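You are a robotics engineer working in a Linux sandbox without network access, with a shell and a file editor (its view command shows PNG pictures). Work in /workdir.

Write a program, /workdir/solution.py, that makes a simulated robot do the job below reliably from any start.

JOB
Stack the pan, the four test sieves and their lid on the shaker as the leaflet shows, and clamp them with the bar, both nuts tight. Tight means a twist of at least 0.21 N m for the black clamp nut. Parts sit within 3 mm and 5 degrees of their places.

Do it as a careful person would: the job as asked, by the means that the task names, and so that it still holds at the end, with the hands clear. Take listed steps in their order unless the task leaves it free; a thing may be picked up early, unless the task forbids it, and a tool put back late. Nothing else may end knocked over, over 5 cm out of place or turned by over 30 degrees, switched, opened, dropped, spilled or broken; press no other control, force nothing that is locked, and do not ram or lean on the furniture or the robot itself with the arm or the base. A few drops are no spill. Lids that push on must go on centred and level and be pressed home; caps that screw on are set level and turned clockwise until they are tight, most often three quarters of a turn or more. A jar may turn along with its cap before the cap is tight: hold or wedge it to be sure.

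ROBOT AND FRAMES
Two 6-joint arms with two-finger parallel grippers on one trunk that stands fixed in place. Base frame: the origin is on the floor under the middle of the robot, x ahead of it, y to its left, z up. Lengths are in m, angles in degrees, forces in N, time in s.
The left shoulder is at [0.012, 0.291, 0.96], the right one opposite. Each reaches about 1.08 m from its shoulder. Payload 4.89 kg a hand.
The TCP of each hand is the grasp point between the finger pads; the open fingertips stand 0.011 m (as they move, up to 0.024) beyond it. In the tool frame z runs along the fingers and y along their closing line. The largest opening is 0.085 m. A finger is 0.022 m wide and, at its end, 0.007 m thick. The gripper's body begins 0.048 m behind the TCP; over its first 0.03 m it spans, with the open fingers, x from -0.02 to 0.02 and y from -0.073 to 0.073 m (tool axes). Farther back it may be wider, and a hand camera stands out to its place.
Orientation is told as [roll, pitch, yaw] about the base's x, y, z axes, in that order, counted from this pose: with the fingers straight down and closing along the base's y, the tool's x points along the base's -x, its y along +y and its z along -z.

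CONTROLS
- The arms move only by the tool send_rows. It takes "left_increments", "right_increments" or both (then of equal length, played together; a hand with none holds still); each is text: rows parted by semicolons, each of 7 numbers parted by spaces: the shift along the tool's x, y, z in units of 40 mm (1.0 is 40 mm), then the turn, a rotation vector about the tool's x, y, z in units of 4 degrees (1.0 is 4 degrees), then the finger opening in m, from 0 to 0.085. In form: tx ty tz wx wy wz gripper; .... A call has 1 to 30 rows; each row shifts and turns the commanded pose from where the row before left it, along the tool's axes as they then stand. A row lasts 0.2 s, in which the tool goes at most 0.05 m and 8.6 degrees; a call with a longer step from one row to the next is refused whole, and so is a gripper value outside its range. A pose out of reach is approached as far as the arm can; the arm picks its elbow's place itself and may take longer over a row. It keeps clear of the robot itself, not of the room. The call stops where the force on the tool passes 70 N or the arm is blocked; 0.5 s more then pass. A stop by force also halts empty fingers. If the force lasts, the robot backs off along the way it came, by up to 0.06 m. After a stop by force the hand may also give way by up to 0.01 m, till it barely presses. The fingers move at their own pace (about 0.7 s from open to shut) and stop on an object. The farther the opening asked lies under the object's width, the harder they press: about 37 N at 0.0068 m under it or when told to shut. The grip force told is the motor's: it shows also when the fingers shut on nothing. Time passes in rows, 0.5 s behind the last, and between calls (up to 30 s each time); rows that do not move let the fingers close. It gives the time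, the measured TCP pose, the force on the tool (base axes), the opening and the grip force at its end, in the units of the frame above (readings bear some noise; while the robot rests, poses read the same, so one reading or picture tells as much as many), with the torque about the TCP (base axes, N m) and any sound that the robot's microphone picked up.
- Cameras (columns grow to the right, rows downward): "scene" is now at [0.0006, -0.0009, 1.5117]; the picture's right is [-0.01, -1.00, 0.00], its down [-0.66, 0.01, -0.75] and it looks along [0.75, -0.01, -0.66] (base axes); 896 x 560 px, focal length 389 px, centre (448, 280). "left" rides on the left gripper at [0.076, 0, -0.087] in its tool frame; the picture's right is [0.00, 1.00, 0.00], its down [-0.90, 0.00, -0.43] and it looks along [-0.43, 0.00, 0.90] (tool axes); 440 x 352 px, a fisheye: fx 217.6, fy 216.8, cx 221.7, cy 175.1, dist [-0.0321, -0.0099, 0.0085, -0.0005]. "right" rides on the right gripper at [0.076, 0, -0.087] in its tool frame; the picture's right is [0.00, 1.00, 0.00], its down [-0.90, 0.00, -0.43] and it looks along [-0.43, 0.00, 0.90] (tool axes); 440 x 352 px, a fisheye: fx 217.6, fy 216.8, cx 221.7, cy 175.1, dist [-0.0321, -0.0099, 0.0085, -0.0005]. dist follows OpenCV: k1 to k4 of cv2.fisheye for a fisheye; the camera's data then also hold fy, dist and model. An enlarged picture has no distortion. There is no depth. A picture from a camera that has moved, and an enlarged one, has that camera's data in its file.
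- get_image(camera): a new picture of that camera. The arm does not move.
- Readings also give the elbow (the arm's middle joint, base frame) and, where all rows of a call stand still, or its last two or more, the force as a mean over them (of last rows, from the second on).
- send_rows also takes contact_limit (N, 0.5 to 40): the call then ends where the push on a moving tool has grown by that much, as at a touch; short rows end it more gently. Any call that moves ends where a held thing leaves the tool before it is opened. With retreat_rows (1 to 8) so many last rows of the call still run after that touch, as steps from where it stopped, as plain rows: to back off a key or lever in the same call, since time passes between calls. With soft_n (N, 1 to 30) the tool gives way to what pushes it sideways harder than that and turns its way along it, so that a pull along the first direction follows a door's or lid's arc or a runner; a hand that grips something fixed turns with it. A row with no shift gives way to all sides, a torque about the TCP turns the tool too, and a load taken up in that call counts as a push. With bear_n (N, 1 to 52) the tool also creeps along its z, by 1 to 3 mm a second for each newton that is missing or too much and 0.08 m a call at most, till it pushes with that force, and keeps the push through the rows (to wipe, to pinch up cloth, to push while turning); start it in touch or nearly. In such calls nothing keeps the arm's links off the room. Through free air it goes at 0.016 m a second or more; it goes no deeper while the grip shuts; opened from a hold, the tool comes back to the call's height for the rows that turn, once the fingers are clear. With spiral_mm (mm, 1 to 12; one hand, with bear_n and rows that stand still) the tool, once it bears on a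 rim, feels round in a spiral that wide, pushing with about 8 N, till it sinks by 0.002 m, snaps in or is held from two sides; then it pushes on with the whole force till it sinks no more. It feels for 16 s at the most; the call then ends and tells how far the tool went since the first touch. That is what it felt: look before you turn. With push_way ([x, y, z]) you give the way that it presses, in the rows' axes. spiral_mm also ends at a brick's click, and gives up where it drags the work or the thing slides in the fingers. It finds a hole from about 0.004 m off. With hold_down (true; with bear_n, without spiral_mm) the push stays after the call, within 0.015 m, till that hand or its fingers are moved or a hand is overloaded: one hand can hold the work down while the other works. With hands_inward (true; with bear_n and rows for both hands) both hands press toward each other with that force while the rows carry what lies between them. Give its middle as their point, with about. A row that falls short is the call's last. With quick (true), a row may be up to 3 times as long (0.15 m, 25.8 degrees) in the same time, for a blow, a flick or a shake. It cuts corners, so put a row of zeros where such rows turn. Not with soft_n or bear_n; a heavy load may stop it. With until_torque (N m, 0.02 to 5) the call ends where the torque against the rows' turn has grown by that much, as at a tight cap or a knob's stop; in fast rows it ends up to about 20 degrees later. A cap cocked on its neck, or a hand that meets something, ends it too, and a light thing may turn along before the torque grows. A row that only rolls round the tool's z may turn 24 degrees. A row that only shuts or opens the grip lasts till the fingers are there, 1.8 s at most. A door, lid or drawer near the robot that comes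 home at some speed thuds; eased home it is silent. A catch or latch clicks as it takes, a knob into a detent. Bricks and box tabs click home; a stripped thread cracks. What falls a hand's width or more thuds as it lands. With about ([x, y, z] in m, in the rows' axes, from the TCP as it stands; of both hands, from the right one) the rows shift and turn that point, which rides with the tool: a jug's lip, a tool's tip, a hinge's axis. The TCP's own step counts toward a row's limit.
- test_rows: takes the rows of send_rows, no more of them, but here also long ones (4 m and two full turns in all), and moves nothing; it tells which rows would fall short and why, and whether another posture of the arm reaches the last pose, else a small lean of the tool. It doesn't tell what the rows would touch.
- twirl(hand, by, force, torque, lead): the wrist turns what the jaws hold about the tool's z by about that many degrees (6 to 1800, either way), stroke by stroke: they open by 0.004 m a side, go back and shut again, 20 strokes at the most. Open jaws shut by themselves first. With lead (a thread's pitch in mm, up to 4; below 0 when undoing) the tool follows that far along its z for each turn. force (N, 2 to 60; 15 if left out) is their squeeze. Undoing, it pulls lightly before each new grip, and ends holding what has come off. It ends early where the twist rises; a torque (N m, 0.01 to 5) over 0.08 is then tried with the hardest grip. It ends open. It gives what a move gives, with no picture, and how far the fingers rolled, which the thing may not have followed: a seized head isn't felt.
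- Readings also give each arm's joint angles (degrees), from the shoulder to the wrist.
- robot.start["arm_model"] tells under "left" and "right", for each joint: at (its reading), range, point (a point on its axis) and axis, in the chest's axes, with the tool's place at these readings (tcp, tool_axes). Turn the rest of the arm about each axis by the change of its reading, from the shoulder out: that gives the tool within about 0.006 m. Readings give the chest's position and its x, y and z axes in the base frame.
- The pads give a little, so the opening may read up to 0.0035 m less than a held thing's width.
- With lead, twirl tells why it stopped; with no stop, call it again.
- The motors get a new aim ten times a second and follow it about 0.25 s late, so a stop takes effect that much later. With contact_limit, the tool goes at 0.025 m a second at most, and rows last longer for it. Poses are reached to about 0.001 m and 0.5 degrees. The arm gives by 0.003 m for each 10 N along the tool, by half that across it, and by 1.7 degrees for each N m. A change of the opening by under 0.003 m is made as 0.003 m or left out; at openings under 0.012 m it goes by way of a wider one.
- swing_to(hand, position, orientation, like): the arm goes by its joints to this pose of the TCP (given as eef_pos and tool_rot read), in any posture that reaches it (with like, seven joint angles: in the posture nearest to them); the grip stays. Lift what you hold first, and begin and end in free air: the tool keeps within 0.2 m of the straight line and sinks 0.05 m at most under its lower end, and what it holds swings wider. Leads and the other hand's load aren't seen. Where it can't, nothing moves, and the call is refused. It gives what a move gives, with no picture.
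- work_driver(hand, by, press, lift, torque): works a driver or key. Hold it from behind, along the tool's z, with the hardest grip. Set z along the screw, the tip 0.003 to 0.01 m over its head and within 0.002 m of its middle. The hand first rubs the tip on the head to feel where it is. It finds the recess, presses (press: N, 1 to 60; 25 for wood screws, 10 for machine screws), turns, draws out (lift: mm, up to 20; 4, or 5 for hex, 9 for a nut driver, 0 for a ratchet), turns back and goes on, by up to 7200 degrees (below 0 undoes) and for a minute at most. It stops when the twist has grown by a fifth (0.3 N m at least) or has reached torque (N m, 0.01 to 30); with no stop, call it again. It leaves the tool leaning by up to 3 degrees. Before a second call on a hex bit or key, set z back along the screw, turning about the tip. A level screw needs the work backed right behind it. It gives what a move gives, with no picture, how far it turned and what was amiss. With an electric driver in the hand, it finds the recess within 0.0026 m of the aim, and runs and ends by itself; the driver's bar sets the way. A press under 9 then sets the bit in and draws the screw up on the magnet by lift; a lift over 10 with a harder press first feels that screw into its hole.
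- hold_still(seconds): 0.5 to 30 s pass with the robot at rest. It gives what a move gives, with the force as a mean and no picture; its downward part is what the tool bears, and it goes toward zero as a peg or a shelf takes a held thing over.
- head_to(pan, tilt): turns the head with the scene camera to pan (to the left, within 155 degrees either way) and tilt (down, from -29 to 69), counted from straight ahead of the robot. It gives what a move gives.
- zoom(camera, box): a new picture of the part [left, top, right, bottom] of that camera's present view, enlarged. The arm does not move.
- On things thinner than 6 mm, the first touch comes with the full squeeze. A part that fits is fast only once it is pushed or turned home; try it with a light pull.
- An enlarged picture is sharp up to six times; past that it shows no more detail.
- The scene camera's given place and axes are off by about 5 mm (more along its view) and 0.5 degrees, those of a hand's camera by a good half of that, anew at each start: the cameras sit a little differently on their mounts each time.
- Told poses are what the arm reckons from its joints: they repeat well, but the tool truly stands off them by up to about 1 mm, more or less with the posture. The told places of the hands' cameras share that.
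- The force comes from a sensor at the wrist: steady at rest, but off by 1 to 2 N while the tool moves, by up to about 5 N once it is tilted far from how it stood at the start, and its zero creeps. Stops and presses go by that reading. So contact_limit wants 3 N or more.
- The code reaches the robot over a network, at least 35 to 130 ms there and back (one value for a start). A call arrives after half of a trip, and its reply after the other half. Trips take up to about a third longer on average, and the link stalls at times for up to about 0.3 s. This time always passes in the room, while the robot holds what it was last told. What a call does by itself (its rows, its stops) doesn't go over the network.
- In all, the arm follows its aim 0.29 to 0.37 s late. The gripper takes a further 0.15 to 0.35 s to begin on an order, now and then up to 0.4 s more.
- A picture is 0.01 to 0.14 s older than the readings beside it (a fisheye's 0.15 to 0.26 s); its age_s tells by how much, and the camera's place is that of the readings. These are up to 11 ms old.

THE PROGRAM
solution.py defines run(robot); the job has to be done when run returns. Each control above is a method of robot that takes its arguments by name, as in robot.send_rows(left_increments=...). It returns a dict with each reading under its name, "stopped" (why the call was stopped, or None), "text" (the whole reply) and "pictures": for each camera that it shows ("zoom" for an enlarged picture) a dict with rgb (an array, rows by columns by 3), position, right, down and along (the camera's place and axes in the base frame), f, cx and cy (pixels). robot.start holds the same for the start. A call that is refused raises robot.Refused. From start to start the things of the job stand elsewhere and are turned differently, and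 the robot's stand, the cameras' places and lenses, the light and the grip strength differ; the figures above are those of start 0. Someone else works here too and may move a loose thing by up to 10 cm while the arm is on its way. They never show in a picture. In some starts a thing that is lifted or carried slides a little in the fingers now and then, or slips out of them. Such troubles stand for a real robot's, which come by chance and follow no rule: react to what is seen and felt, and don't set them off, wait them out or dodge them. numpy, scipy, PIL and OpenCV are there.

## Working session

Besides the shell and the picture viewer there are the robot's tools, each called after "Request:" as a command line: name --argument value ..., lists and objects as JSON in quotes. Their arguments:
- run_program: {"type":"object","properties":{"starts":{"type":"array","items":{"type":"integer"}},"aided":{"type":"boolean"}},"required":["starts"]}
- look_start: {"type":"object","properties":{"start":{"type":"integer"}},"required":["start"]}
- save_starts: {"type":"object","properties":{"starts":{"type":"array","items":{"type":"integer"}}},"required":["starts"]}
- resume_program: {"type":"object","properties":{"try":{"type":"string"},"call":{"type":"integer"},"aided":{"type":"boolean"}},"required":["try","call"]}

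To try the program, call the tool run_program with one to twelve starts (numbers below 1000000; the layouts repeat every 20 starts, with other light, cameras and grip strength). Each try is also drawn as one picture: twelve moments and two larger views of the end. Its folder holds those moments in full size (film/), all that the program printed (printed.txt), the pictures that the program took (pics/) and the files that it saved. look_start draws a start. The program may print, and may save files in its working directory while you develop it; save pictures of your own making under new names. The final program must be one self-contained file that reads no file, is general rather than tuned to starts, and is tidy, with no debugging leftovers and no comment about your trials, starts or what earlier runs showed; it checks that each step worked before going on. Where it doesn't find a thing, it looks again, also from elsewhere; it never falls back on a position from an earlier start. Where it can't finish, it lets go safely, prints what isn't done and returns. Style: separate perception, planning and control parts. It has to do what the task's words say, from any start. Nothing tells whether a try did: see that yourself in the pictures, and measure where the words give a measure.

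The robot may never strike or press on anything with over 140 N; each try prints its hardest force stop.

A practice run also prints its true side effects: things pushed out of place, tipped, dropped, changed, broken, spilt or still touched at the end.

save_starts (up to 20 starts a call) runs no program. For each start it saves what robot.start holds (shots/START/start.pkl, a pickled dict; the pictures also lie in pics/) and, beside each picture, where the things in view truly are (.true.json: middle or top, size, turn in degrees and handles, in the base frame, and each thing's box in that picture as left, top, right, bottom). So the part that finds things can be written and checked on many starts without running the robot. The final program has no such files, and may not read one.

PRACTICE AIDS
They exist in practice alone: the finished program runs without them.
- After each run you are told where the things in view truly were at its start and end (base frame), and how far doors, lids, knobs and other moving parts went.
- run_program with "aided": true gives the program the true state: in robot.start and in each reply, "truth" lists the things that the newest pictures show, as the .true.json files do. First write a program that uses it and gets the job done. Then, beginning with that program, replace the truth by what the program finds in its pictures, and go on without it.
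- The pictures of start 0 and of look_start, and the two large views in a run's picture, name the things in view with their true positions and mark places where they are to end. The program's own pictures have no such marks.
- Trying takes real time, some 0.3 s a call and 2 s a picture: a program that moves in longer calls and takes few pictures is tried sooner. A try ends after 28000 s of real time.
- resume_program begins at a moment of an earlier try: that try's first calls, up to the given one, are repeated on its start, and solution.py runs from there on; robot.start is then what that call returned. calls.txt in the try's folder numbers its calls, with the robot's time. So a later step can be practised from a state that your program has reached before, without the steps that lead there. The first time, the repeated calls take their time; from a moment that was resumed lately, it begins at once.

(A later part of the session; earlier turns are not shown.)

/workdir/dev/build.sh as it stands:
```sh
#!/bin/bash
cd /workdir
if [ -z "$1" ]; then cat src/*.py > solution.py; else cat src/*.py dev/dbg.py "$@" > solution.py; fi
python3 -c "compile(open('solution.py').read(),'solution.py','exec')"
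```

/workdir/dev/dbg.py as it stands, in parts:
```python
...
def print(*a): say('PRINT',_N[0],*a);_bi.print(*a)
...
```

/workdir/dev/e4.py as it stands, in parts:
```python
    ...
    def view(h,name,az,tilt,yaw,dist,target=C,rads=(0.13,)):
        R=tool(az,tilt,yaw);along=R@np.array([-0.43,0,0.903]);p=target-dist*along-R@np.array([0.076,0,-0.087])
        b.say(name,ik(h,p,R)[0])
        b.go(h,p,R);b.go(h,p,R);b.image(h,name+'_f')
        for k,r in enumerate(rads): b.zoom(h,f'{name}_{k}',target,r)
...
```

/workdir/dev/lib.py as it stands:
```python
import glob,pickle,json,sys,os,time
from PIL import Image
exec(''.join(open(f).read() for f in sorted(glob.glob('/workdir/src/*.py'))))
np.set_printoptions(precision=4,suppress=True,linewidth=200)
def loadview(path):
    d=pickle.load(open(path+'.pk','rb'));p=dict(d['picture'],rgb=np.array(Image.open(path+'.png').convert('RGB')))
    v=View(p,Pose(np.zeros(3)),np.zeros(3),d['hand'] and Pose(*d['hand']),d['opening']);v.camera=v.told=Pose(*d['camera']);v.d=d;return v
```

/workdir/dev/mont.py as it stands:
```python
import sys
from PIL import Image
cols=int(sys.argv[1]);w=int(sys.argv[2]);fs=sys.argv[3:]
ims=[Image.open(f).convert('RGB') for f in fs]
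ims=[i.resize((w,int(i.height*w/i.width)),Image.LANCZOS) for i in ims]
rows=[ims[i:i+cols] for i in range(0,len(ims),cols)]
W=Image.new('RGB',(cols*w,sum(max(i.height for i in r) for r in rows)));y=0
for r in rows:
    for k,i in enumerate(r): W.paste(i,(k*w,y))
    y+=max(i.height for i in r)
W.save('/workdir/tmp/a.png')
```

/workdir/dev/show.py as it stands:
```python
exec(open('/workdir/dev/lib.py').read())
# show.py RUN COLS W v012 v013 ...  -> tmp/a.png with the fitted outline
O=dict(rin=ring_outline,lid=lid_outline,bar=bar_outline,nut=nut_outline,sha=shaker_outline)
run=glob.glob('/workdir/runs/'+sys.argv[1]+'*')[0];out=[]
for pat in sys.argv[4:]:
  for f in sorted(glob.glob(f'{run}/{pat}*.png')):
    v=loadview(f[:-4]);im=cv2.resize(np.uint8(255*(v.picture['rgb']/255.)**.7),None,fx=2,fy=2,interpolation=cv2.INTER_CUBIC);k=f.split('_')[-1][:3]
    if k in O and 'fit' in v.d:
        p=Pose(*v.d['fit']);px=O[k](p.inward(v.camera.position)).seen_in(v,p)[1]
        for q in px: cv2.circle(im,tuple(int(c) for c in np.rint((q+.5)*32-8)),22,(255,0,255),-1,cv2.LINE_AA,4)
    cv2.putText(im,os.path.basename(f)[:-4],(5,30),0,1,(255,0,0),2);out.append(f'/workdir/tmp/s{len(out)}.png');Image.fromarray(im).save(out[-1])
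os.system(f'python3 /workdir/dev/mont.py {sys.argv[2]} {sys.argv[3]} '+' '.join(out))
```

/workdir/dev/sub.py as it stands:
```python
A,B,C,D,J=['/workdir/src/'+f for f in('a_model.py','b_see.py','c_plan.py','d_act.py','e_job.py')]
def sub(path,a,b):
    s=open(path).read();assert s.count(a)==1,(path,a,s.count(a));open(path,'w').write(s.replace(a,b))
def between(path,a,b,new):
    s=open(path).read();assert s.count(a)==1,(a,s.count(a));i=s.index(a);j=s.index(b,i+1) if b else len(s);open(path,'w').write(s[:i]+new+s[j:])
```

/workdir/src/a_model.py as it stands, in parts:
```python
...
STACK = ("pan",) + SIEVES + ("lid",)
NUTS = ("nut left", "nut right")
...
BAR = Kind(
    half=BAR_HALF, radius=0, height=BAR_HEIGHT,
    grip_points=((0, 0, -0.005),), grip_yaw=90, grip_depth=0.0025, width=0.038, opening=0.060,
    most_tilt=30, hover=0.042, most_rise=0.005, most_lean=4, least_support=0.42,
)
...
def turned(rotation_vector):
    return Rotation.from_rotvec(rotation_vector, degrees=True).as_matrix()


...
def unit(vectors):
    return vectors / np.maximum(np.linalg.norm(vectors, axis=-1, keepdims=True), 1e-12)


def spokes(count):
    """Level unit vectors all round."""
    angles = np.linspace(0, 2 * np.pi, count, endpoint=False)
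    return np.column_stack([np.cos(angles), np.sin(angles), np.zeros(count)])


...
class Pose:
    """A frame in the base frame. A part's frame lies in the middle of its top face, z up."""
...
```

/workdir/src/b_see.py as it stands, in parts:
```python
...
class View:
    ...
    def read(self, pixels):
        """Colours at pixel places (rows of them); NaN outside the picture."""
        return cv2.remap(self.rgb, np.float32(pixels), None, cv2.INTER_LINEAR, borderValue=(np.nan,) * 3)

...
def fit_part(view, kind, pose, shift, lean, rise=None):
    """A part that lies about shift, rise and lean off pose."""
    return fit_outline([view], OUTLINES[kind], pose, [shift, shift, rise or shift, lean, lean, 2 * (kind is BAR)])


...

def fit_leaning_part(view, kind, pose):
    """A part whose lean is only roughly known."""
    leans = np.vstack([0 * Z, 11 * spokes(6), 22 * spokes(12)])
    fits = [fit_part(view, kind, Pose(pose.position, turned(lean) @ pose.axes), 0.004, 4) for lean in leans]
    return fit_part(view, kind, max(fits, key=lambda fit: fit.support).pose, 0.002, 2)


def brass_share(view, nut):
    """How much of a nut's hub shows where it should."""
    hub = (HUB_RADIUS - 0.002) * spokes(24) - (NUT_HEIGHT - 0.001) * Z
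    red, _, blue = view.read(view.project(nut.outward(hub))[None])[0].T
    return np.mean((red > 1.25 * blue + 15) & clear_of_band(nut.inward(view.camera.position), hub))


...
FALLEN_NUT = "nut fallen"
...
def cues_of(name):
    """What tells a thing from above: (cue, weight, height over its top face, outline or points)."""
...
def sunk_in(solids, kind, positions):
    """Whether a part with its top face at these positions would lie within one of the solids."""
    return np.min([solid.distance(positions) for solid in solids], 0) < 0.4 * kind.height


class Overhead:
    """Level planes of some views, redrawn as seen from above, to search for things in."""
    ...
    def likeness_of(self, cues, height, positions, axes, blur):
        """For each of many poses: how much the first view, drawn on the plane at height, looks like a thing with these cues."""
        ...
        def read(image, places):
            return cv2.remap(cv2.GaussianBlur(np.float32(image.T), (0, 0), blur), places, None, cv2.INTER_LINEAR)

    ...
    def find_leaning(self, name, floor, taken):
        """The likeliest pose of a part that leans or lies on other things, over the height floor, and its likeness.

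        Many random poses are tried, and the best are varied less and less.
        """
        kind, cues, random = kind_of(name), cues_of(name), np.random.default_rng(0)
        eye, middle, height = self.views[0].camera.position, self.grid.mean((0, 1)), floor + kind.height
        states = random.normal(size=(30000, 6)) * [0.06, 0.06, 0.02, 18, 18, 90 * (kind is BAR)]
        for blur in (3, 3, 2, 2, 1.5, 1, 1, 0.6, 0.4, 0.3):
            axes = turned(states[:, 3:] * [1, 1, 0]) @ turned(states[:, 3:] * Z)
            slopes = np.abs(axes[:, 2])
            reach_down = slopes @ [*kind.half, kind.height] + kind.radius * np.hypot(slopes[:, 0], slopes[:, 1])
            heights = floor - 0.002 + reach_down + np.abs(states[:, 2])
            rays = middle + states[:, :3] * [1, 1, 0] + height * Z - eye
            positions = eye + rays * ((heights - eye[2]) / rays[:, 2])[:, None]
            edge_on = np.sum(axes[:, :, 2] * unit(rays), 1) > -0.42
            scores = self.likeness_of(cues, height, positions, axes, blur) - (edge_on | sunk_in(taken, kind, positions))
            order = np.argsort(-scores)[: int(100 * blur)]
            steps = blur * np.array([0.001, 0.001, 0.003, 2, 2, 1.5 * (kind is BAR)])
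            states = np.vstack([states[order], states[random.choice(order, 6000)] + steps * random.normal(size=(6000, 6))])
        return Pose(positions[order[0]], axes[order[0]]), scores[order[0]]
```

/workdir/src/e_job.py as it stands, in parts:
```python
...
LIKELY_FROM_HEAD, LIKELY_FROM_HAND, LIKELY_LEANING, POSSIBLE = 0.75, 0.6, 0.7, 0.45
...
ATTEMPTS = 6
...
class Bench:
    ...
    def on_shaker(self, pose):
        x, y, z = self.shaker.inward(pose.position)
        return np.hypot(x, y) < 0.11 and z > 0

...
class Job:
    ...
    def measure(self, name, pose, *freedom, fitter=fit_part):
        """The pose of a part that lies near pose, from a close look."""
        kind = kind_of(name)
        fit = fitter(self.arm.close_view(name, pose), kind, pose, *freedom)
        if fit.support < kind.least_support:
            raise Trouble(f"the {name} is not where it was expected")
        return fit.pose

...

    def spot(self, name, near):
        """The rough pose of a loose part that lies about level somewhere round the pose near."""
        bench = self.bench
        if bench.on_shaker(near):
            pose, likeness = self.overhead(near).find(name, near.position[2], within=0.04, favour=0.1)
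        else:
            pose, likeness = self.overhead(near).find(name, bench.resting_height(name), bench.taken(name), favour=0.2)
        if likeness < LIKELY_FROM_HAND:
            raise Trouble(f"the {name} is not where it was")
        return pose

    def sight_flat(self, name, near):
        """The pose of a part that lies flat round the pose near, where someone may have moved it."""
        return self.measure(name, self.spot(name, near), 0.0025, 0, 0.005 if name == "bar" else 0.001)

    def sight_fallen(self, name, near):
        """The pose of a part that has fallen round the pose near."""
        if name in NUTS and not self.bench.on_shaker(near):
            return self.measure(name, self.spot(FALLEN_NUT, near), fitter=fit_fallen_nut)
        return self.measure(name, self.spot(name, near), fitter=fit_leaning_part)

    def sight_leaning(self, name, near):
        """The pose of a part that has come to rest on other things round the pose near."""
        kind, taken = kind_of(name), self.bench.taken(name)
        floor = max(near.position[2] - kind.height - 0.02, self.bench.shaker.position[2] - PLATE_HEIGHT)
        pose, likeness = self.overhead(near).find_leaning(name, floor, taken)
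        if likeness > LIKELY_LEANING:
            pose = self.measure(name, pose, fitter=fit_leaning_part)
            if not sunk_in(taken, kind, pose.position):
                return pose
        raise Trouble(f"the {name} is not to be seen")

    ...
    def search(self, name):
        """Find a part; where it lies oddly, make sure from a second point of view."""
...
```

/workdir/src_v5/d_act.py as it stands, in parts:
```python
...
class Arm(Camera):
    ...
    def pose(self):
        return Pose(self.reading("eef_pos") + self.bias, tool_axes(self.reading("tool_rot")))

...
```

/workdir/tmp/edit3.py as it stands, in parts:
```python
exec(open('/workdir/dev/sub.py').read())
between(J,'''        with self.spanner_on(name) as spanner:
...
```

Request:
run_program --starts '[101,105,106,107]' --aided true

```text
start 101: the program ran to its end; ended at 1079 s after 507 calls; force stops 0; side effects: none; picture: runs/040_start101/film.png
truly, at the start (base frame, m): steel catch pan middle [0.8, -0.167, 0.756], turned -79.0 degrees; blue test sieve middle [0.916, 0.447, 0.756], turned -108.0 degrees; green test sieve middle [0.883, -0.35, 0.756], turned -120.0 degrees; yellow test sieve middle [0.696, 0.401, 0.756], turned -71.0 degrees; red test sieve middle [0.929, 0.255, 0.756], turned -86.0 degrees; sieve lid middle [1.041, -0.139, 0.757], turned -92.0 degrees; clamp bar middle [0.721, 0.031, 0.758], turned -69.0 degrees; black clamp nut middle [0.72, 0.186, 0.748], turned 24.0 degrees; black clamp nut middle [0.702, -0.133, 0.748], turned -7.0 degrees; bar rest middle [0.721, 0.031, 0.746], turned -69.0 degrees
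truly, at the end (base frame, m): steel catch pan middle [0.876, 0.05, 0.81], turned -80.0 degrees; blue test sieve middle [0.875, 0.05, 0.835], turned -109.0 degrees; green test sieve middle [0.875, 0.05, 0.86], turned -119.0 degrees; yellow test sieve middle [0.876, 0.049, 0.885], turned -71.0 degrees; red test sieve middle [0.875, 0.05, 0.91], turned -84.0 degrees; sieve lid middle [0.875, 0.05, 0.936], turned -91.0 degrees; clamp bar middle [0.876, 0.051, 0.934], turned -90.0 degrees; black clamp nut middle [0.875, 0.124, 0.955], turned -7.0 degrees; black clamp nut middle [0.875, -0.024, 0.955], turned -28.0 degrees
the pan is not where it was; trying again
the bar has slipped out of the fingers; trying again
the left hand did not get there: stopped in row 8 (left hand
the nut right is not where it was expected; trying again
the nut left is not tight; the nut right is not tight

start 105: the program ran to its end; ended at 1025 s after 447 calls; force stops 0; side effects: none; picture: runs/040_start105/film.png
truly, at the start (base frame, m): steel catch pan middle [0.796, -0.14, 0.756], turned -107.0 degrees; blue test sieve middle [0.901, 0.448, 0.756], turned -86.0 degrees; green test sieve middle [0.908, -0.318, 0.756], turned -129.0 degrees; yellow test sieve middle [0.702, 0.379, 0.756], turned -71.0 degrees; red test sieve middle [0.901, 0.285, 0.756], turned -77.0 degrees; sieve lid middle [0.978, -0.16, 0.757], turned -101.0 degrees; clamp bar middle [0.71, 0.065, 0.758], turned -93.0 degrees; black clamp nut middle [0.723, 0.277, 0.748], turned -16.0 degrees; black clamp nut middle [0.663, -0.07, 0.748], turned 24.0 degrees
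truly, at the end (base frame, m): steel catch pan middle [0.875, 0.051, 0.81], turned -109.0 degrees; blue test sieve middle [0.876, 0.05, 0.835], turned -87.0 degrees; green test sieve middle [0.875, 0.05, 0.86], turned -129.0 degrees; yellow test sieve middle [0.876, 0.05, 0.885], turned -72.0 degrees; red test sieve middle [0.876, 0.05, 0.91], turned -79.0 degrees; sieve lid middle [0.876, 0.05, 0.936], turned -101.0 degrees; clamp bar middle [0.876, 0.05, 0.934], turned -90.0 degrees; black clamp nut middle [0.875, 0.124, 0.955], turned -72.0 degrees; black clamp nut middle [0.875, -0.024, 0.955], turned -162.0 degrees
the nut left is not tight; the nut right is not tight

start 106: the program ran to its end; ended at 960 s after 439 calls; force stops 0; side effects: none; picture: runs/040_start106/film.png
truly, at the start (base frame, m): steel catch pan middle [0.791, -0.172, 0.756], turned -103.0 degrees; blue test sieve middle [0.963, 0.424, 0.756], turned -107.0 degrees; green test sieve middle [0.907, -0.343, 0.756], turned -80.0 degrees; yellow test sieve middle [0.705, 0.391, 0.756], turned -113.0 degrees; red test sieve middle [0.887, 0.28, 0.756], turned -83.0 degrees; sieve lid middle [0.95, -0.182, 0.757], turned -57.0 degrees; clamp bar middle [0.724, 0.015, 0.758], turned -80.0 degrees; black clamp nut middle [0.664, 0.172, 0.748], turned 8.0 degrees; black clamp nut middle [0.662, -0.139, 0.748], turned 11.0 degrees
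truly, at the end (base frame, m): steel catch pan middle [0.876, 0.05, 0.81], turned -102.0 degrees; blue test sieve middle [0.875, 0.051, 0.835], turned -107.0 degrees; green test sieve middle [0.875, 0.051, 0.86], turned -80.0 degrees; yellow test sieve middle [0.875, 0.05, 0.885], turned -113.0 degrees; red test sieve middle [0.876, 0.05, 0.91], turned -83.0 degrees; sieve lid middle [0.876, 0.049, 0.936], turned -57.0 degrees; clamp bar middle [0.875, 0.05, 0.934], turned 90.0 degrees; black clamp nut middle [0.875, 0.124, 0.955], turned 115.0 degrees; black clamp nut middle [0.875, -0.024, 0.955], turned 168.0 degrees
the fingers missed the nut left; trying again
the nut left is not tight; the nut right is not tight

start 107: the program ran to its end; ended at 440 s after 236 calls; force stops 0; side effects: none; picture: runs/040_start107/film.png
truly, at the start (base frame, m): steel catch pan middle [0.787, -0.142, 0.756], turned -87.0 degrees; blue test sieve middle [0.923, 0.432, 0.756], turned -78.0 degrees; green test sieve middle [0.789, -0.282, 0.756], turned -107.0 degrees; yellow test sieve middle [0.714, 0.341, 0.756], turned -69.0 degrees; red test sieve middle [0.858, 0.298, 0.756], turned -92.0 degrees; sieve lid middle [1.041, -0.165, 0.757], turned -84.0 degrees; clamp bar middle [0.728, 0.08, 0.758], turned -98.0 degrees; black clamp nut middle [0.746, 0.222, 0.748], turned -19.0 degrees; black clamp nut middle [0.659, -0.082, 0.748], turned 2.0 degrees; bar rest middle [0.728, 0.08, 0.746], turned -98.0 degrees
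truly, at the end (base frame, m): steel catch pan middle [0.876, 0.051, 0.81], turned -89.0 degrees; blue test sieve middle [0.876, 0.051, 0.835], turned -81.0 degrees; green test sieve middle [0.876, 0.05, 0.86], turned -105.0 degrees; yellow test sieve middle [0.876, 0.051, 0.885], turned -71.0 degrees; red test sieve middle [0.876, 0.05, 0.91], turned -94.0 degrees; sieve lid middle [0.875, 0.05, 0.936], turned -87.0 degrees; clamp bar middle [0.763, 0.071, 0.752], turned -98.0 degrees; black clamp nut middle [0.746, 0.222, 0.748], turned -19.0 degrees; black clamp nut middle [0.659, -0.082, 0.748], turned 2.0 degrees
the green has slipped out of the fingers; trying again
no hand can take the bar to its place; trying again
no hand can take the bar to its place; trying again
no hand can take the bar to its place; trying again
no hand can take the bar to its place; trying again
no hand can draw out the bar; trying again
Giving up: 6 attempts have failed
the bar is not in place; the nut left is not in place; the n
```

```bash
cd /workdir; G="DROP|LANDED|SHIFT|nutfit|leanfit|PRINT|PLAN|leaning|fit .* bar"; echo S107; sed -n '/== .*install bar/,$p' runs/040_start107/log.txt | grep -E "$G" | cut -c1-170|head -24; echo S101;  grep -B6 -A3 -E "PRINT.*(pan is not|did not get|not where it was exp)" runs/040_start101/log.txt | grep -v "   aim" | cut -c1-330; echo S106; grep -B12 "PRINT.*missed" runs/040_start106/log.txt | grep -v "   aim"| cut -c1-200
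```

```text
S107
PLAN bar left cost 2.34 tool [ 0. 20. 81.] [ 0. 20. 90.]
  fit 177 bar at [0.7272 0.0786 0.7642] d [-0.3  0.6  1.9] [0.  0.  0.8] lean 0.0 sup 0.73 err [-0.8 -1.4  1.2] tilt 0
DROP 183 bar 4 [0.7573 0.0765 0.9307]
PRINT 183 ; trying again
LANDED 188 bar [0.763, 0.071, 0.752] tilt 24 [0.74, 0.765]
  leaning 190 bar [0.8895 0.13   0.9984] lean 40 like 0.50
  leaning 194 bar [0.7881 0.0656 0.8079] lean 31 like 0.76
  leanfit 195 bar at [0.7804 0.0663 0.8036] d [-7.7  0.7 -4.2] lean 58.3 sup 0.82 err [17.4 -4.7 38.6] tilt 24
  fit 197 bar at [0.7841 0.0671 0.803 ] d [ 3.7  0.8 -0.6] [-1.2  2.5  2.2] lean 60.8 sup 0.62 err [21.1 -3.9 38. ] tilt 24
PLAN bar  cost inf tool [159.  59. -21.] [159.  59. -21.]
PRINT 197 no hand can take the bar to its place; trying again
  leaning 203 bar [0.7866 0.0618 0.8098] lean 30 like 0.78
  leanfit 204 bar at [0.7783 0.0783 0.8065] d [-8.3 16.5 -3.3] lean 58.0 sup 0.78 err [15.3  7.3 41.5] tilt 24
  fit 206 bar at [0.7829 0.0775 0.8061] d [ 4.6 -0.8 -0.4] [ 2.3  2.5 -0.5] lean 60.5 sup 0.59 err [19.9  6.5 41.1] tilt 24
PLAN bar  cost inf tool [-166.   60.   14.] [-166.   60.   14.]
PRINT 206 no hand can take the bar to its place; trying again
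  leaning 212 bar [0.7922 0.0642 0.801 ] lean 29 like 0.78
  leanfit 213 bar at [0.7986 0.0642 0.8055] d [ 6.3 -0.   4.5] lean 54.1 sup 0.84 err [35.6 -6.8 40.5] tilt 24
  fit 215 bar at [0.8    0.0605 0.807 ] d [ 1.4 -3.7  1.5] [-0.4  0.3 -3. ] lean 54.4 sup 0.46 err [ 37.  -10.5  42. ] tilt 24
PLAN bar  cost inf tool [-168.   53.   12.] [-168.   53.   12.]
PRINT 215 no hand can take the bar to its place; trying again
  leaning 221 bar [0.7993 0.0627 0.7889] lean 27 like 0.77
  leanfit 222 bar at [0.8074 0.0627 0.7941] d [ 8.1 -0.   5.2] lean 57.0 sup 0.84 err [44.4 -8.3 29.1] tilt 24
  fit 224 bar at [0.8112 0.0613 0.7965] d [ 3.7 -1.4  2.4] [-0.1  6.5 -0.5] lean 63.5 sup 0.64 err [48.2 -9.7 31.5] tilt 24
S101
 #30 80.2 send l n24  [0.8264, 0.0409, 0.8492] [0.1, -4.8, -75.2] F [0.1, 0.1, -0.2] T [-0.04, 0.04, -0.01] w 0.0245 0.1 
  fit 31 sha at [0.8791 0.0505 0.7921] d [ 2.8 -0.9 -0.2] [0. 0. 0.] lean 0.0 sup 0.83 
 #32 83.3 send l n11  [0.7219, -0.1704, 0.8235] [0.0, -5.1, -74.7] F [-0.2, -0.3, -0.5] T [0.03, 0.0, -0.01] w 0.0245 0.2 
  find 33 pan [ 0.801  -0.1665  0.7718] -0 like 0.59
PRINT 33 the pan is not where it was; trying again
 #34 84.5 send l n1  [0.7219, -0.1704, 0.8236] [0.0, -5.1, -74.7] F [-0.1, -0.1, -0.3] T [0.01, 0.02, -0.01] w 0.0245 0.1 
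 #35 86.0 send l n4  [0.722, -0.1704, 0.8537] [-0.1, -5.1, -74.7] F [-0.2, -0.4, -0.2] T [0.05, 0.01, -0.01] w 0.0245 0.1 
--
 #430 899.2 send l n5  [0.7459, 0.3181, 0.8143] [0.2, -15.2, -29.9] F [-0.5, 0.7, -0.6] T [-0.12, -0.04, -0.06] w 0.0313 26.7 
  held 431 nut at [0.7523 0.3175 0.8023] d [ 1.6  1.7 -0.3] [-0.4 -0.1  0. ] lean 0.4 sup 0.78 err [2.3 2.5 0.3] tilt 0
 #432 901.8 send l n23  [0.7694, 0.1921, 0.8939] [0.3, -15.1, -29.9] F [-0.3, 0.8, -0.4] T [-0.14, -0.01, -0.02] w 0.0 21.7 heard: thud | stopped in row 8 (left hand): the held thing left the tool; the commanded pose is now the measured one
PRINT 432 the left hand did not get there: stopped in row 8 (left hand): the held thing left the tool; the commanded pose is now the measured one; trying again
 #433 902.9 send l n2  [0.7694, 0.192, 0.8938] [0.2, -15.2, -29.9] F [-0.5, 0.5, -0.1] T [-0.07, -0.04, -0.01] w 0.0 22.1 
 #434 904.5 send l n1  [0.7694, 0.192, 0.8938] [0.2, -15.2, -29.9] F [-0.6, 0.5, -0.4] T [-0.09, -0.06, -0.01] w 0.0496 0.0 
--
 #458 963.4 send l n16  [0.4996, 0.5795, 1.1196] [0.3, -0.2, 0.1] F [-0.4, 0.2, 0.4] T [-0.05, -0.05, -0.02] w 0.0853 0.1 
 #459 970.9 send r n30  [0.7424, 0.2994, 0.8178] [-0.1, -37.8, 67.6] F [0.1, -1.8, -0.6] T [0.28, -0.02, 0.14] w 0.0496 0.0 
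 #460 971.9 send r n2  [0.7427, 0.2991, 0.8181] [-0.1, -37.8, 67.6] F [0.2, -1.9, -0.5] T [0.29, 0.0, 0.15] w 0.0496 0.0 
  fit 461 nut at [0.7502 0.3069 0.7612] d [1.  0.1 0.3] [-1.5  0.7  1.1] lean 86.2 sup 0.33 err [ -1.8  -6.1 -15.8] tilt 90
PRINT 461 the nut right is not where it was expected; trying again
 #462 973.2 send r n1  [0.7427, 0.2991, 0.818] [-0.1, -37.8, 67.6] F [0.5, -1.4, -0.5] T [0.23, 0.03, 0.16] w 0.0496 0.0 
 #463 974.7 send r n4  [0.7428, 0.2994, 0.8482] [-0.2, -37.9, 67.6] F [1.3, -1.4, -0.7] T [0.23, 0.11, 0.21] w 0.0496 0.1 
S106
  find 199 nut fallen [0.66   0.174  0.7563] -0 like 1.20
  nutfit 200 at [0.664  0.1732 0.757 ] lean 0.3 bearing 32 sup 0.66 (array([-0. ,  1.2,  0.5]), 0)
SHIFT left cost 0.0 [0.6662 0.1813 0.7684] [   0.  -38. -105.] [0.7445 0.2942 0.7638] [  0.  52. -97.]
 #201 415.7 send l n19  [0.6657, 0.1818, 0.8132] [-0.1, -38.2, -105.0] F [0.6, -0.2, 0.9] T [0.1, 0.08, -0.04] w 0.0503 0.1 
  fit 202 nut at [0.6654 0.1733 0.7565] d [ 1.4  0.1 -0.4] [-0.5 -0.3  0. ] lean 0.7 sup 0.56 err [ 1.4  1.3 -0.5] tilt 0
 #203 417.4 send l n2 {'contact_limit': 6} [0.6677, 0.1808, 0.8005] [-0.1, -38.2, -105.0] F [0.5, -0.1, 1.0] T [0.11, 0.08, -0.03] w 0.0503 0.0 
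 #204 419.8 send l n8 {'contact_limit': 6} [0.6678, 0.1811, 0.768] [-0.1, -38.2, -105.0] F [0.8, 0.5, 1.2] T [0.02, 0.11, -0.04] w 0.0503 0.0 
 #205 421.5 send l n1  [0.6678, 0.1812, 0.768] [-0.1, -38.1, -104.9] F [0.9, 0.3, 1.1] T [0.04, 0.1, -0.04] w 0.0 35.2 
PRINT 205 the fingers missed the nut left; trying again
```

```bash
cd /workdir; grep -E "find .* pan" runs/037_start101/log.txt runs/036_start101/log.txt runs/040_start101/log.txt | cut -c1-120; grep -A12 "PRINT.*missed" runs/040_start106/log.txt | grep -E "find|nutfit"; grep -E "find (18|19|20)" runs/040_start107/log.txt; R=runs/040_start107; cp runs/040_start101/v033_find0.png tmp/p.png; python3 dev/show.py 040_start107 2 470 v195 v197;  python3 dev/mont.py 2 600 $R/v192_find0.png tmp/p.png tmp/s0.png tmp/s1.png
```

```text
runs/037_start101/log.txt:  find 28 pan [ 0.7705 -0.158   0.7719] -0 like 0.81
runs/037_start101/log.txt:  find 33 pan [ 0.8625 -0.1515  0.7719] -0 like 0.62
runs/037_start101/log.txt:  find 39 pan [ 0.8624 -0.1511  0.7719] -0 like 0.90
runs/037_start101/log.txt:  find 51 pan [ 0.7669 -0.1358  0.7719] -0 like 0.95
runs/037_start101/log.txt:  find 57 pan [ 0.7673 -0.1354  0.7719] -0 like 0.91
runs/036_start101/log.txt:  find 28 pan [ 0.7705 -0.158   0.7716] -0 like 0.81
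runs/036_start101/log.txt:  find 33 pan [ 0.801  -0.1665  0.7716] -0 like 0.58
runs/036_start101/log.txt:  find 38 pan [ 0.7995 -0.1665  0.7716] -0 like 1.00
runs/036_start101/log.txt:  find 44 pan [ 0.8014 -0.1651  0.7716] -0 like 0.98
runs/036_start101/log.txt:  find 57 pan [ 0.7308 -0.1269  0.7716] -0 like 0.85
runs/036_start101/log.txt:  find 62 pan [ 0.703  -0.1205  0.7716] -0 like 0.83
runs/036_start101/log.txt:  find 64 pan [ 0.7275 -0.126   0.7716] -0 like 0.72
runs/036_start101/log.txt:  find 67 pan [ 0.729  -0.126   0.7716] -0 like 0.66
runs/036_start101/log.txt:  find 70 pan [ 0.733  -0.1305  0.7716] -0 like 0.52
runs/036_start101/log.txt:  find 72 pan [ 0.6465 -0.5305  0.7716] -0 like 0.26
runs/036_start101/log.txt:  find 75 pan [0.7365 0.0735 0.7716] -0 like 0.29
runs/036_start101/log.txt:  find 78 pan [ 1.1035 -0.6295  0.7716] -0 like 0.19
runs/036_start101/log.txt:  find 81 pan [1.0525 0.162  0.7716] -0 like 0.47
runs/036_start101/log.txt:  find 83 pan [0.648  0.6265 0.7716] -0 like 0.24
runs/036_start101/log.txt:  find 85 pan [0.856  0.367  0.7716] -0 like 0.15
runs/036_start101/log.txt:  find 89 pan [ 0.7305 -0.13    0.7716] -0 like 0.83
runs/036_start101/log.txt:  find 94 pan [ 0.703  -0.1205  0.7716] -0 like 0.83
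runs/036_start101/log.txt:  find 96 pan [ 0.7275 -0.126   0.7716] -0 like 0.71
runs/036_start101/log.txt:  find 100 pan [1.0525 0.1785 0.7716] -0 like 0.47
runs/036_start101/log.txt:  find 103 pan [ 0.733  -0.1305  0.7716] -0 like 0.52
runs/036_start101/log.txt:  find 106 pan [0.7365 0.0705 0.7716] -0 like 0.29
runs/036_start101/log.txt:  find 109 pan [ 0.7305 -0.126   0.7716] -0 like 0.64
runs/036_start101/log.txt:  find 113 pan [0.859  0.367  0.7716] -0 like 0.15
runs/036_start101/log.txt:  find 116 pan [ 1.099  -0.6295  0.7716] -0 like 0.21
runs/036_start101/log.txt:  find 119 pan [0.648  0.6265 0.7716] -0 like 0.24
runs/036_start101/log.txt:  find 122 pan [ 0.648  -0.532   0.7716] -0 like 0.24
runs/036_start101/log.txt:  find 127 pan [ 0.7305 -0.13    0.7716] -0 like 0.85
runs/036_start101/log.txt:  find 132 pan [ 0.703  -0.122   0.7716] -0 like 0.83
runs/036_start101/log.txt:  find 134 pan [ 0.7275 -0.126   0.7716] -0 like 0.71
runs/036_start101/log.txt:  find 138 pan [1.0525 0.1785 0.7716] -0 like 0.47
runs/036_start101/log.txt:  find 141 pan [ 0.7345 -0.129   0.7716] -0 like 0.51
runs/036_start101/log.txt:  find 144 pan [0.7365 0.0735 0.7716] -0 like 0.29
runs/036_start101/log.txt:  find 147 pan [ 0.7305 -0.126   0.7716] -0 like 0.63
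runs/036_start101/log.txt:  find 151 pan [0.859  0.367  0.7716] -0 like 0.15
runs/036_start101/log.txt:  find 154 pan [ 1.096  -0.6295  0.7716] -0 like 0.20
runs/036_start101/log.txt:  find 157 pan [0.648  0.6265 0.7716] -0 like 0.24
runs/036_start101/log.txt:  find 160 pan [ 0.6465 -0.5305  0.7716] -0 like 0.24
runs/040_start101/log.txt:  find 28 pan [ 0.7705 -0.158   0.7718] -0 like 0.82
runs/040_start101/log.txt:  find 33 pan [ 0.801  -0.1665  0.7718] -0 like 0.59
runs/040_start101/log.txt:  find 38 pan [ 0.7995 -0.1665  0.7718] -0 like 0.99
runs/040_start101/log.txt:  find 44 pan [ 0.8015 -0.1652  0.7718] -0 like 0.97
  find 209 nut fallen [0.723  0.1362 0.7563] -0 like 1.23
  nutfit 210 at [0.7272 0.1347 0.7568] lean 0.2 bearing -5 sup 0.57 (array([-0.8,  0.7,  0.3]), 0)
  find 188 bar [0.8667 0.0128 0.9383] 48 like 0.24
  find 192 bar [0.7645 0.0682 0.7623] -6 like 0.53
  find 201 bar [0.7636 0.0676 0.7623] -6 like 0.52
```

View /workdir/tmp/a.png

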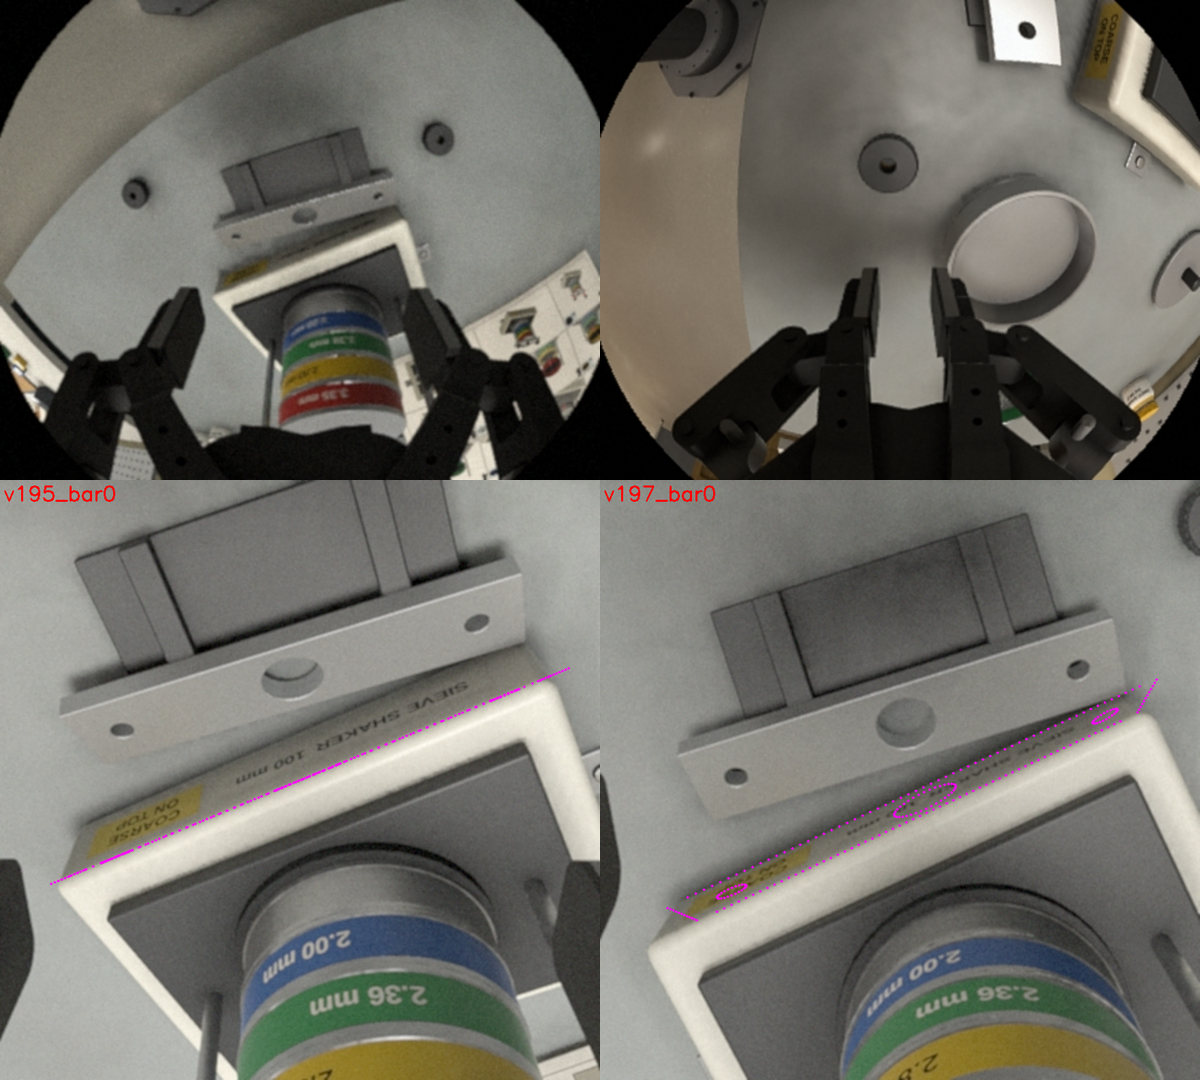

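```bash
cd /workdir; cat dev/lean.py; cat dev/false.py; cat dev/cases.py | head -20
```

```text
exec(open('/workdir/dev/lib.py').read());sys.path.insert(0,'/workdir/dev')
from cases import cases
KEY=dict(bar='clamp bar',nut='nut')
ims=[]
for d,vn,name in cases(sys.argv[1],int(sys.argv[2])):
    v=loadview(f'{d}/{vn}');k=kind_of(name)
    T=[t for t in v.d['truth'] if KEY.get(name.split()[0],name) in t['name']]
    h=.74+k.height+REST_HEIGHT*(k is BAR);c=v.camera;mid=c.position+c.axes[:,2]*(h-c.position[2])/c.axes[2,2]
    if not T: continue
    t=min(T,key=lambda t:np.linalg.norm(t['centre']-mid))
    if len(sys.argv)>3 and t['tilt']==0 and abs(t['foot_top_z'][0]-(h-k.height))<.002: continue
    o=Overhead([v],mid[:2],(.22,.22));t0=time.time();p,l=o.find_leaning(name,.74,[Solid(Pose(0*Z),(0,0),0,0)]);t0=time.time()-t0
    f,lf=o.find(name,h)
    up=.007 if k is LID else -k.height/2
    print(d[-7:],vn[:4],name,'true tilt',t['tilt'],'off %.0f'%(1000*np.linalg.norm((t['centre']-mid)[:2])),'| lean %.0f like %.2f (flat %.2f) err'%(p.lean,l,lf),np.round((p.outward(up*Z)-t['centre'])*1000),'%.1fs'%t0)
    z=glob.glob(f'{d}/v{int(vn[1:4])+1:03d}_[rlbn]*0.pk')
    if z:
        zv=loadview(z[0][:-3]);t0=time.time();r=fit_leaning_part(zv,k,p);t0=time.time()-t0;ff=fit_part(zv,k,f,.0025,0,.001)
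        print('      zoom lean %.1f sup %.2f (flat %.2f) err'%(r.pose.lean,r.support,ff.support),np.round((r.pose.outward(up*Z)-t['centre'])*1000,1),'%.1fs'%t0)
    im=cv2.resize(v.picture['rgb'],None,fx=3,fy=3,interpolation=cv2.INTER_CUBIC)
    px=v.project(p.outward(OUTLINES[k](p.inward(c.position)).table[::2,:3]))*3+1
    for q in px: cv2.circle(im,tuple(int(round(x)) for x in q),1,(255,0,255),-1)
    m=(v.project(np.array(t['centre']))*3).astype(int);im=cv2.copyMakeBorder(im,200,200,200,200,0)[m[1]:m[1]+400,m[0]:m[0]+400]
    if im.shape[:2]==(400,400): ims.append(cv2.putText(im.copy(),d[-3:]+vn[:4],(5,20),0,.7,(0,255,0),2))
ims=ims[:24]
while len(ims)%6: ims.append(0*ims[0])
Image.fromarray(np.vstack([np.hstack(ims[i:i+6]) for i in range(0,len(ims),6)])).resize((1500,250*len(ims)//6),Image.LANCZOS).save('/workdir/tmp/a.png')
exec(open('/workdir/dev/lib.py').read())
import collections
KEY=dict(bar='clamp bar',nut='nut');R=collections.defaultdict(list)
fs=[f[:-3] for p in sys.argv[1].split(',') for f in sorted(glob.glob(f'/workdir/runs/{p}/v*_find0.pk')) if not os.path.exists(f[:-4]+'1.pk')]
fs=[f for f in fs if (lambda d:d['hand'] and d['opening']>.08 and d['truth'])(pickle.load(open(f+'.pk','rb')))]
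print(len(fs));fs=fs[::max(1,len(fs)//int(sys.argv[2]))]
for f in fs:
    v=loadview(f)
    for name in('pan','green','lid','bar','nut left'):
        k=kind_of(name);h=.74+k.height;c=v.camera;mid=c.position+c.axes[:,2]*(h-c.position[2])/c.axes[2,2]
        p,l=Overhead([v],mid[:2],(.22,.22)).find_leaning(name,.74,[Solid(Pose(0*Z),(0,0),0,0)])
        up=.007 if k is LID else -k.height/2
        t=min(v.d['truth'],key=lambda t:np.linalg.norm(t['centre']-p.outward(up*Z)));d=np.linalg.norm(t['centre']-p.outward(up*Z))
        ok=KEY.get(name.split()[0],name) in t['name'] and d<.02
        R[name,ok].append((round(float(l),2),t['name'][:9] if d<.06 else '-',int(p.lean),f[-17:-6]))
for k in sorted(R): s=sorted(R[k]);print(k,len(s),'median',s[len(s)//2][0],s[:4] if k[1] else s[::-1][:8])
# wide hand views (with truth) of parts, after a landing: (run, view, name)
import glob,re,pickle
def cases(pat,per=3):
    out=[]
    for f in sorted(glob.glob(f'/workdir/runs/{pat}/log.txt')):
        d=f[:-8];L=open(f).read().split('\n');left=0;name=None
        for l in L:
            m=re.match(r'DROP \d+ (.*?) \d \[',l)
            if m: name,left=m.group(1),per
            if l.startswith('== '): left=0
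            m=re.match(r'  find (\d+) (.*?) \[',l)
            if m and left and m.group(2)==name and not glob.glob(d+'/v%03d_find1.png'%int(m.group(1))):
                out.append((d,'v%03d_find0'%int(m.group(1)),name));left-=1
    return out
```

```bash
cd /workdir; grep -h "leanfit" runs/03[679]*/log.txt runs/040*/log.txt | grep -v nut | python3 -c "
import sys,re,numpy as np,collections
R=collections.defaultdict(list)
for l in sys.stdin:
    m=re.search(r'leanfit \d+ (\w+).*sup ([\d.]+) err \[(.*?)\]',l)
    if m: R[m[1],bool(np.linalg.norm(np.array(m[3].split(),float)[:2])<8)].append(float(m[2]))
for k in R: print(k,sorted(R[k]))
"; python3 - <<'E'
exec(open('/workdir/dev/lib.py').read())
for n in(195,197,204,206):
    v=loadview('/workdir/runs/040_start107/v%d_bar0'%n);t=[t for t in v.d['truth'] if t['name']=='clamp bar']
    r=fit_leaning_part(v,BAR,Pose(np.array([.7645,.0682,.7623]),turned(-6*Z)));print(r.pose.position,r.pose.lean,r.support,t and t[0]['centre'])
v=loadview('/workdir/runs/040_start107/v192_find0');o=Overhead([v],(.76,.07),(.22,.22))
print(o.likeness_of(cues_of('bar'),.75,r.pose.position[None],r.pose.axes[None],.3))
E
```

```text
('rin', False) [0.68, 0.7, 0.81]
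('rin', True) [0.61, 0.75, 0.79, 0.81, 0.86, 0.89]
('bar', True) [0.75, 0.77, 0.83, 0.83, 0.86, 0.87, 0.88]
('bar', False) [0.78, 0.82, 0.84, 0.84, 0.84]
[0.764  0.0687 0.7574] 22.69453037185645 0.6953111254628618 [0.763, 0.071, 0.752]
[0.7645 0.0685 0.7569] 22.183219309822654 0.7509619981717917 [0.763, 0.071, 0.752]
[0.763  0.0694 0.7592] 23.225613664353816 0.6922546126452754 [0.763, 0.071, 0.752]
[0.7646 0.0684 0.7559] 22.150832135963178 0.7497096426901312 [0.763, 0.071, 0.752]
[0.8684]
```

```bash
cd /workdir; cat > tmp/ed.py <<'E'
exec(open('/workdir/dev/sub.py').read())
between(B,'def fit_leaning_part','def brass_share','''def edge_on(eye, positions, ups):
    """Whether faces are seen at so flat an angle that any straight edge would pass for their outline."""
    return np.sum(ups * unit(eye - positions), -1) < 0.42


def fit_leaning_part(view, kind, pose):
    """A part whose lean is only roughly known."""
    leans = np.vstack([0 * Z, 11 * spokes(6), 22 * spokes(12)])
    fits = [fit_part(view, kind, Pose(pose.position, turned(lean) @ pose.axes), 0.004, 4) for lean in leans]
    best = max(fits, key=lambda fit: fit.support - edge_on(view.camera.position, fit.pose.position, fit.pose.up))
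    return fit_part(view, kind, best.pose, 0.002, 2)


''')
sub(B,'''            edge_on = np.sum(axes[:, :, 2] * unit(rays), 1) > -0.42
            scores = self.likeness_of(cues, height, positions, axes, blur) - (edge_on | sunk_in(taken, kind, positions))
''','''            barred = edge_on(eye, positions, axes[:, :, 2]) | sunk_in(taken, kind, positions)
            scores = self.likeness_of(cues, height, positions, axes, blur) - barred
''')
sub(J,'def spot(self, name, near):','def spot(self, name, near, likely=LIKELY_FROM_HAND):')
sub(J,'if likeness < LIKELY_FROM_HAND:','if likeness < likely:')
between(J,'''        if name in NUTS and not self.bench.on_shaker(near):''','    def sight_leaning','''        if self.bench.on_shaker(near):
            return self.measure(name, self.spot(name, near), 0.0025, 3, 0.005)
        if name in NUTS:
            return self.measure(name, self.spot(FALLEN_NUT, near), fitter=fit_fallen_nut)
        return self.measure(name, self.spot(name, near, POSSIBLE), fitter=fit_leaning_part)

''')
sub(J,"return self.measure(name, self.spot(name, near), 0.0025, 0, 0.005 if","return self.measure(name, self.spot(name, near, POSSIBLE), 0.0025, 0, 0.005 if") if 0 else None
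E
python3 tmp/ed.py; cat > dev/baronly.py <<'E'

_dropped.update({n:9 for n in STACK+NUTS});ATTEMPTS=6;ROWS=(2,8);TIMES=2
E
dev/build.sh dev/drop.py dev/baronly.py
```

```text
(no output)
```

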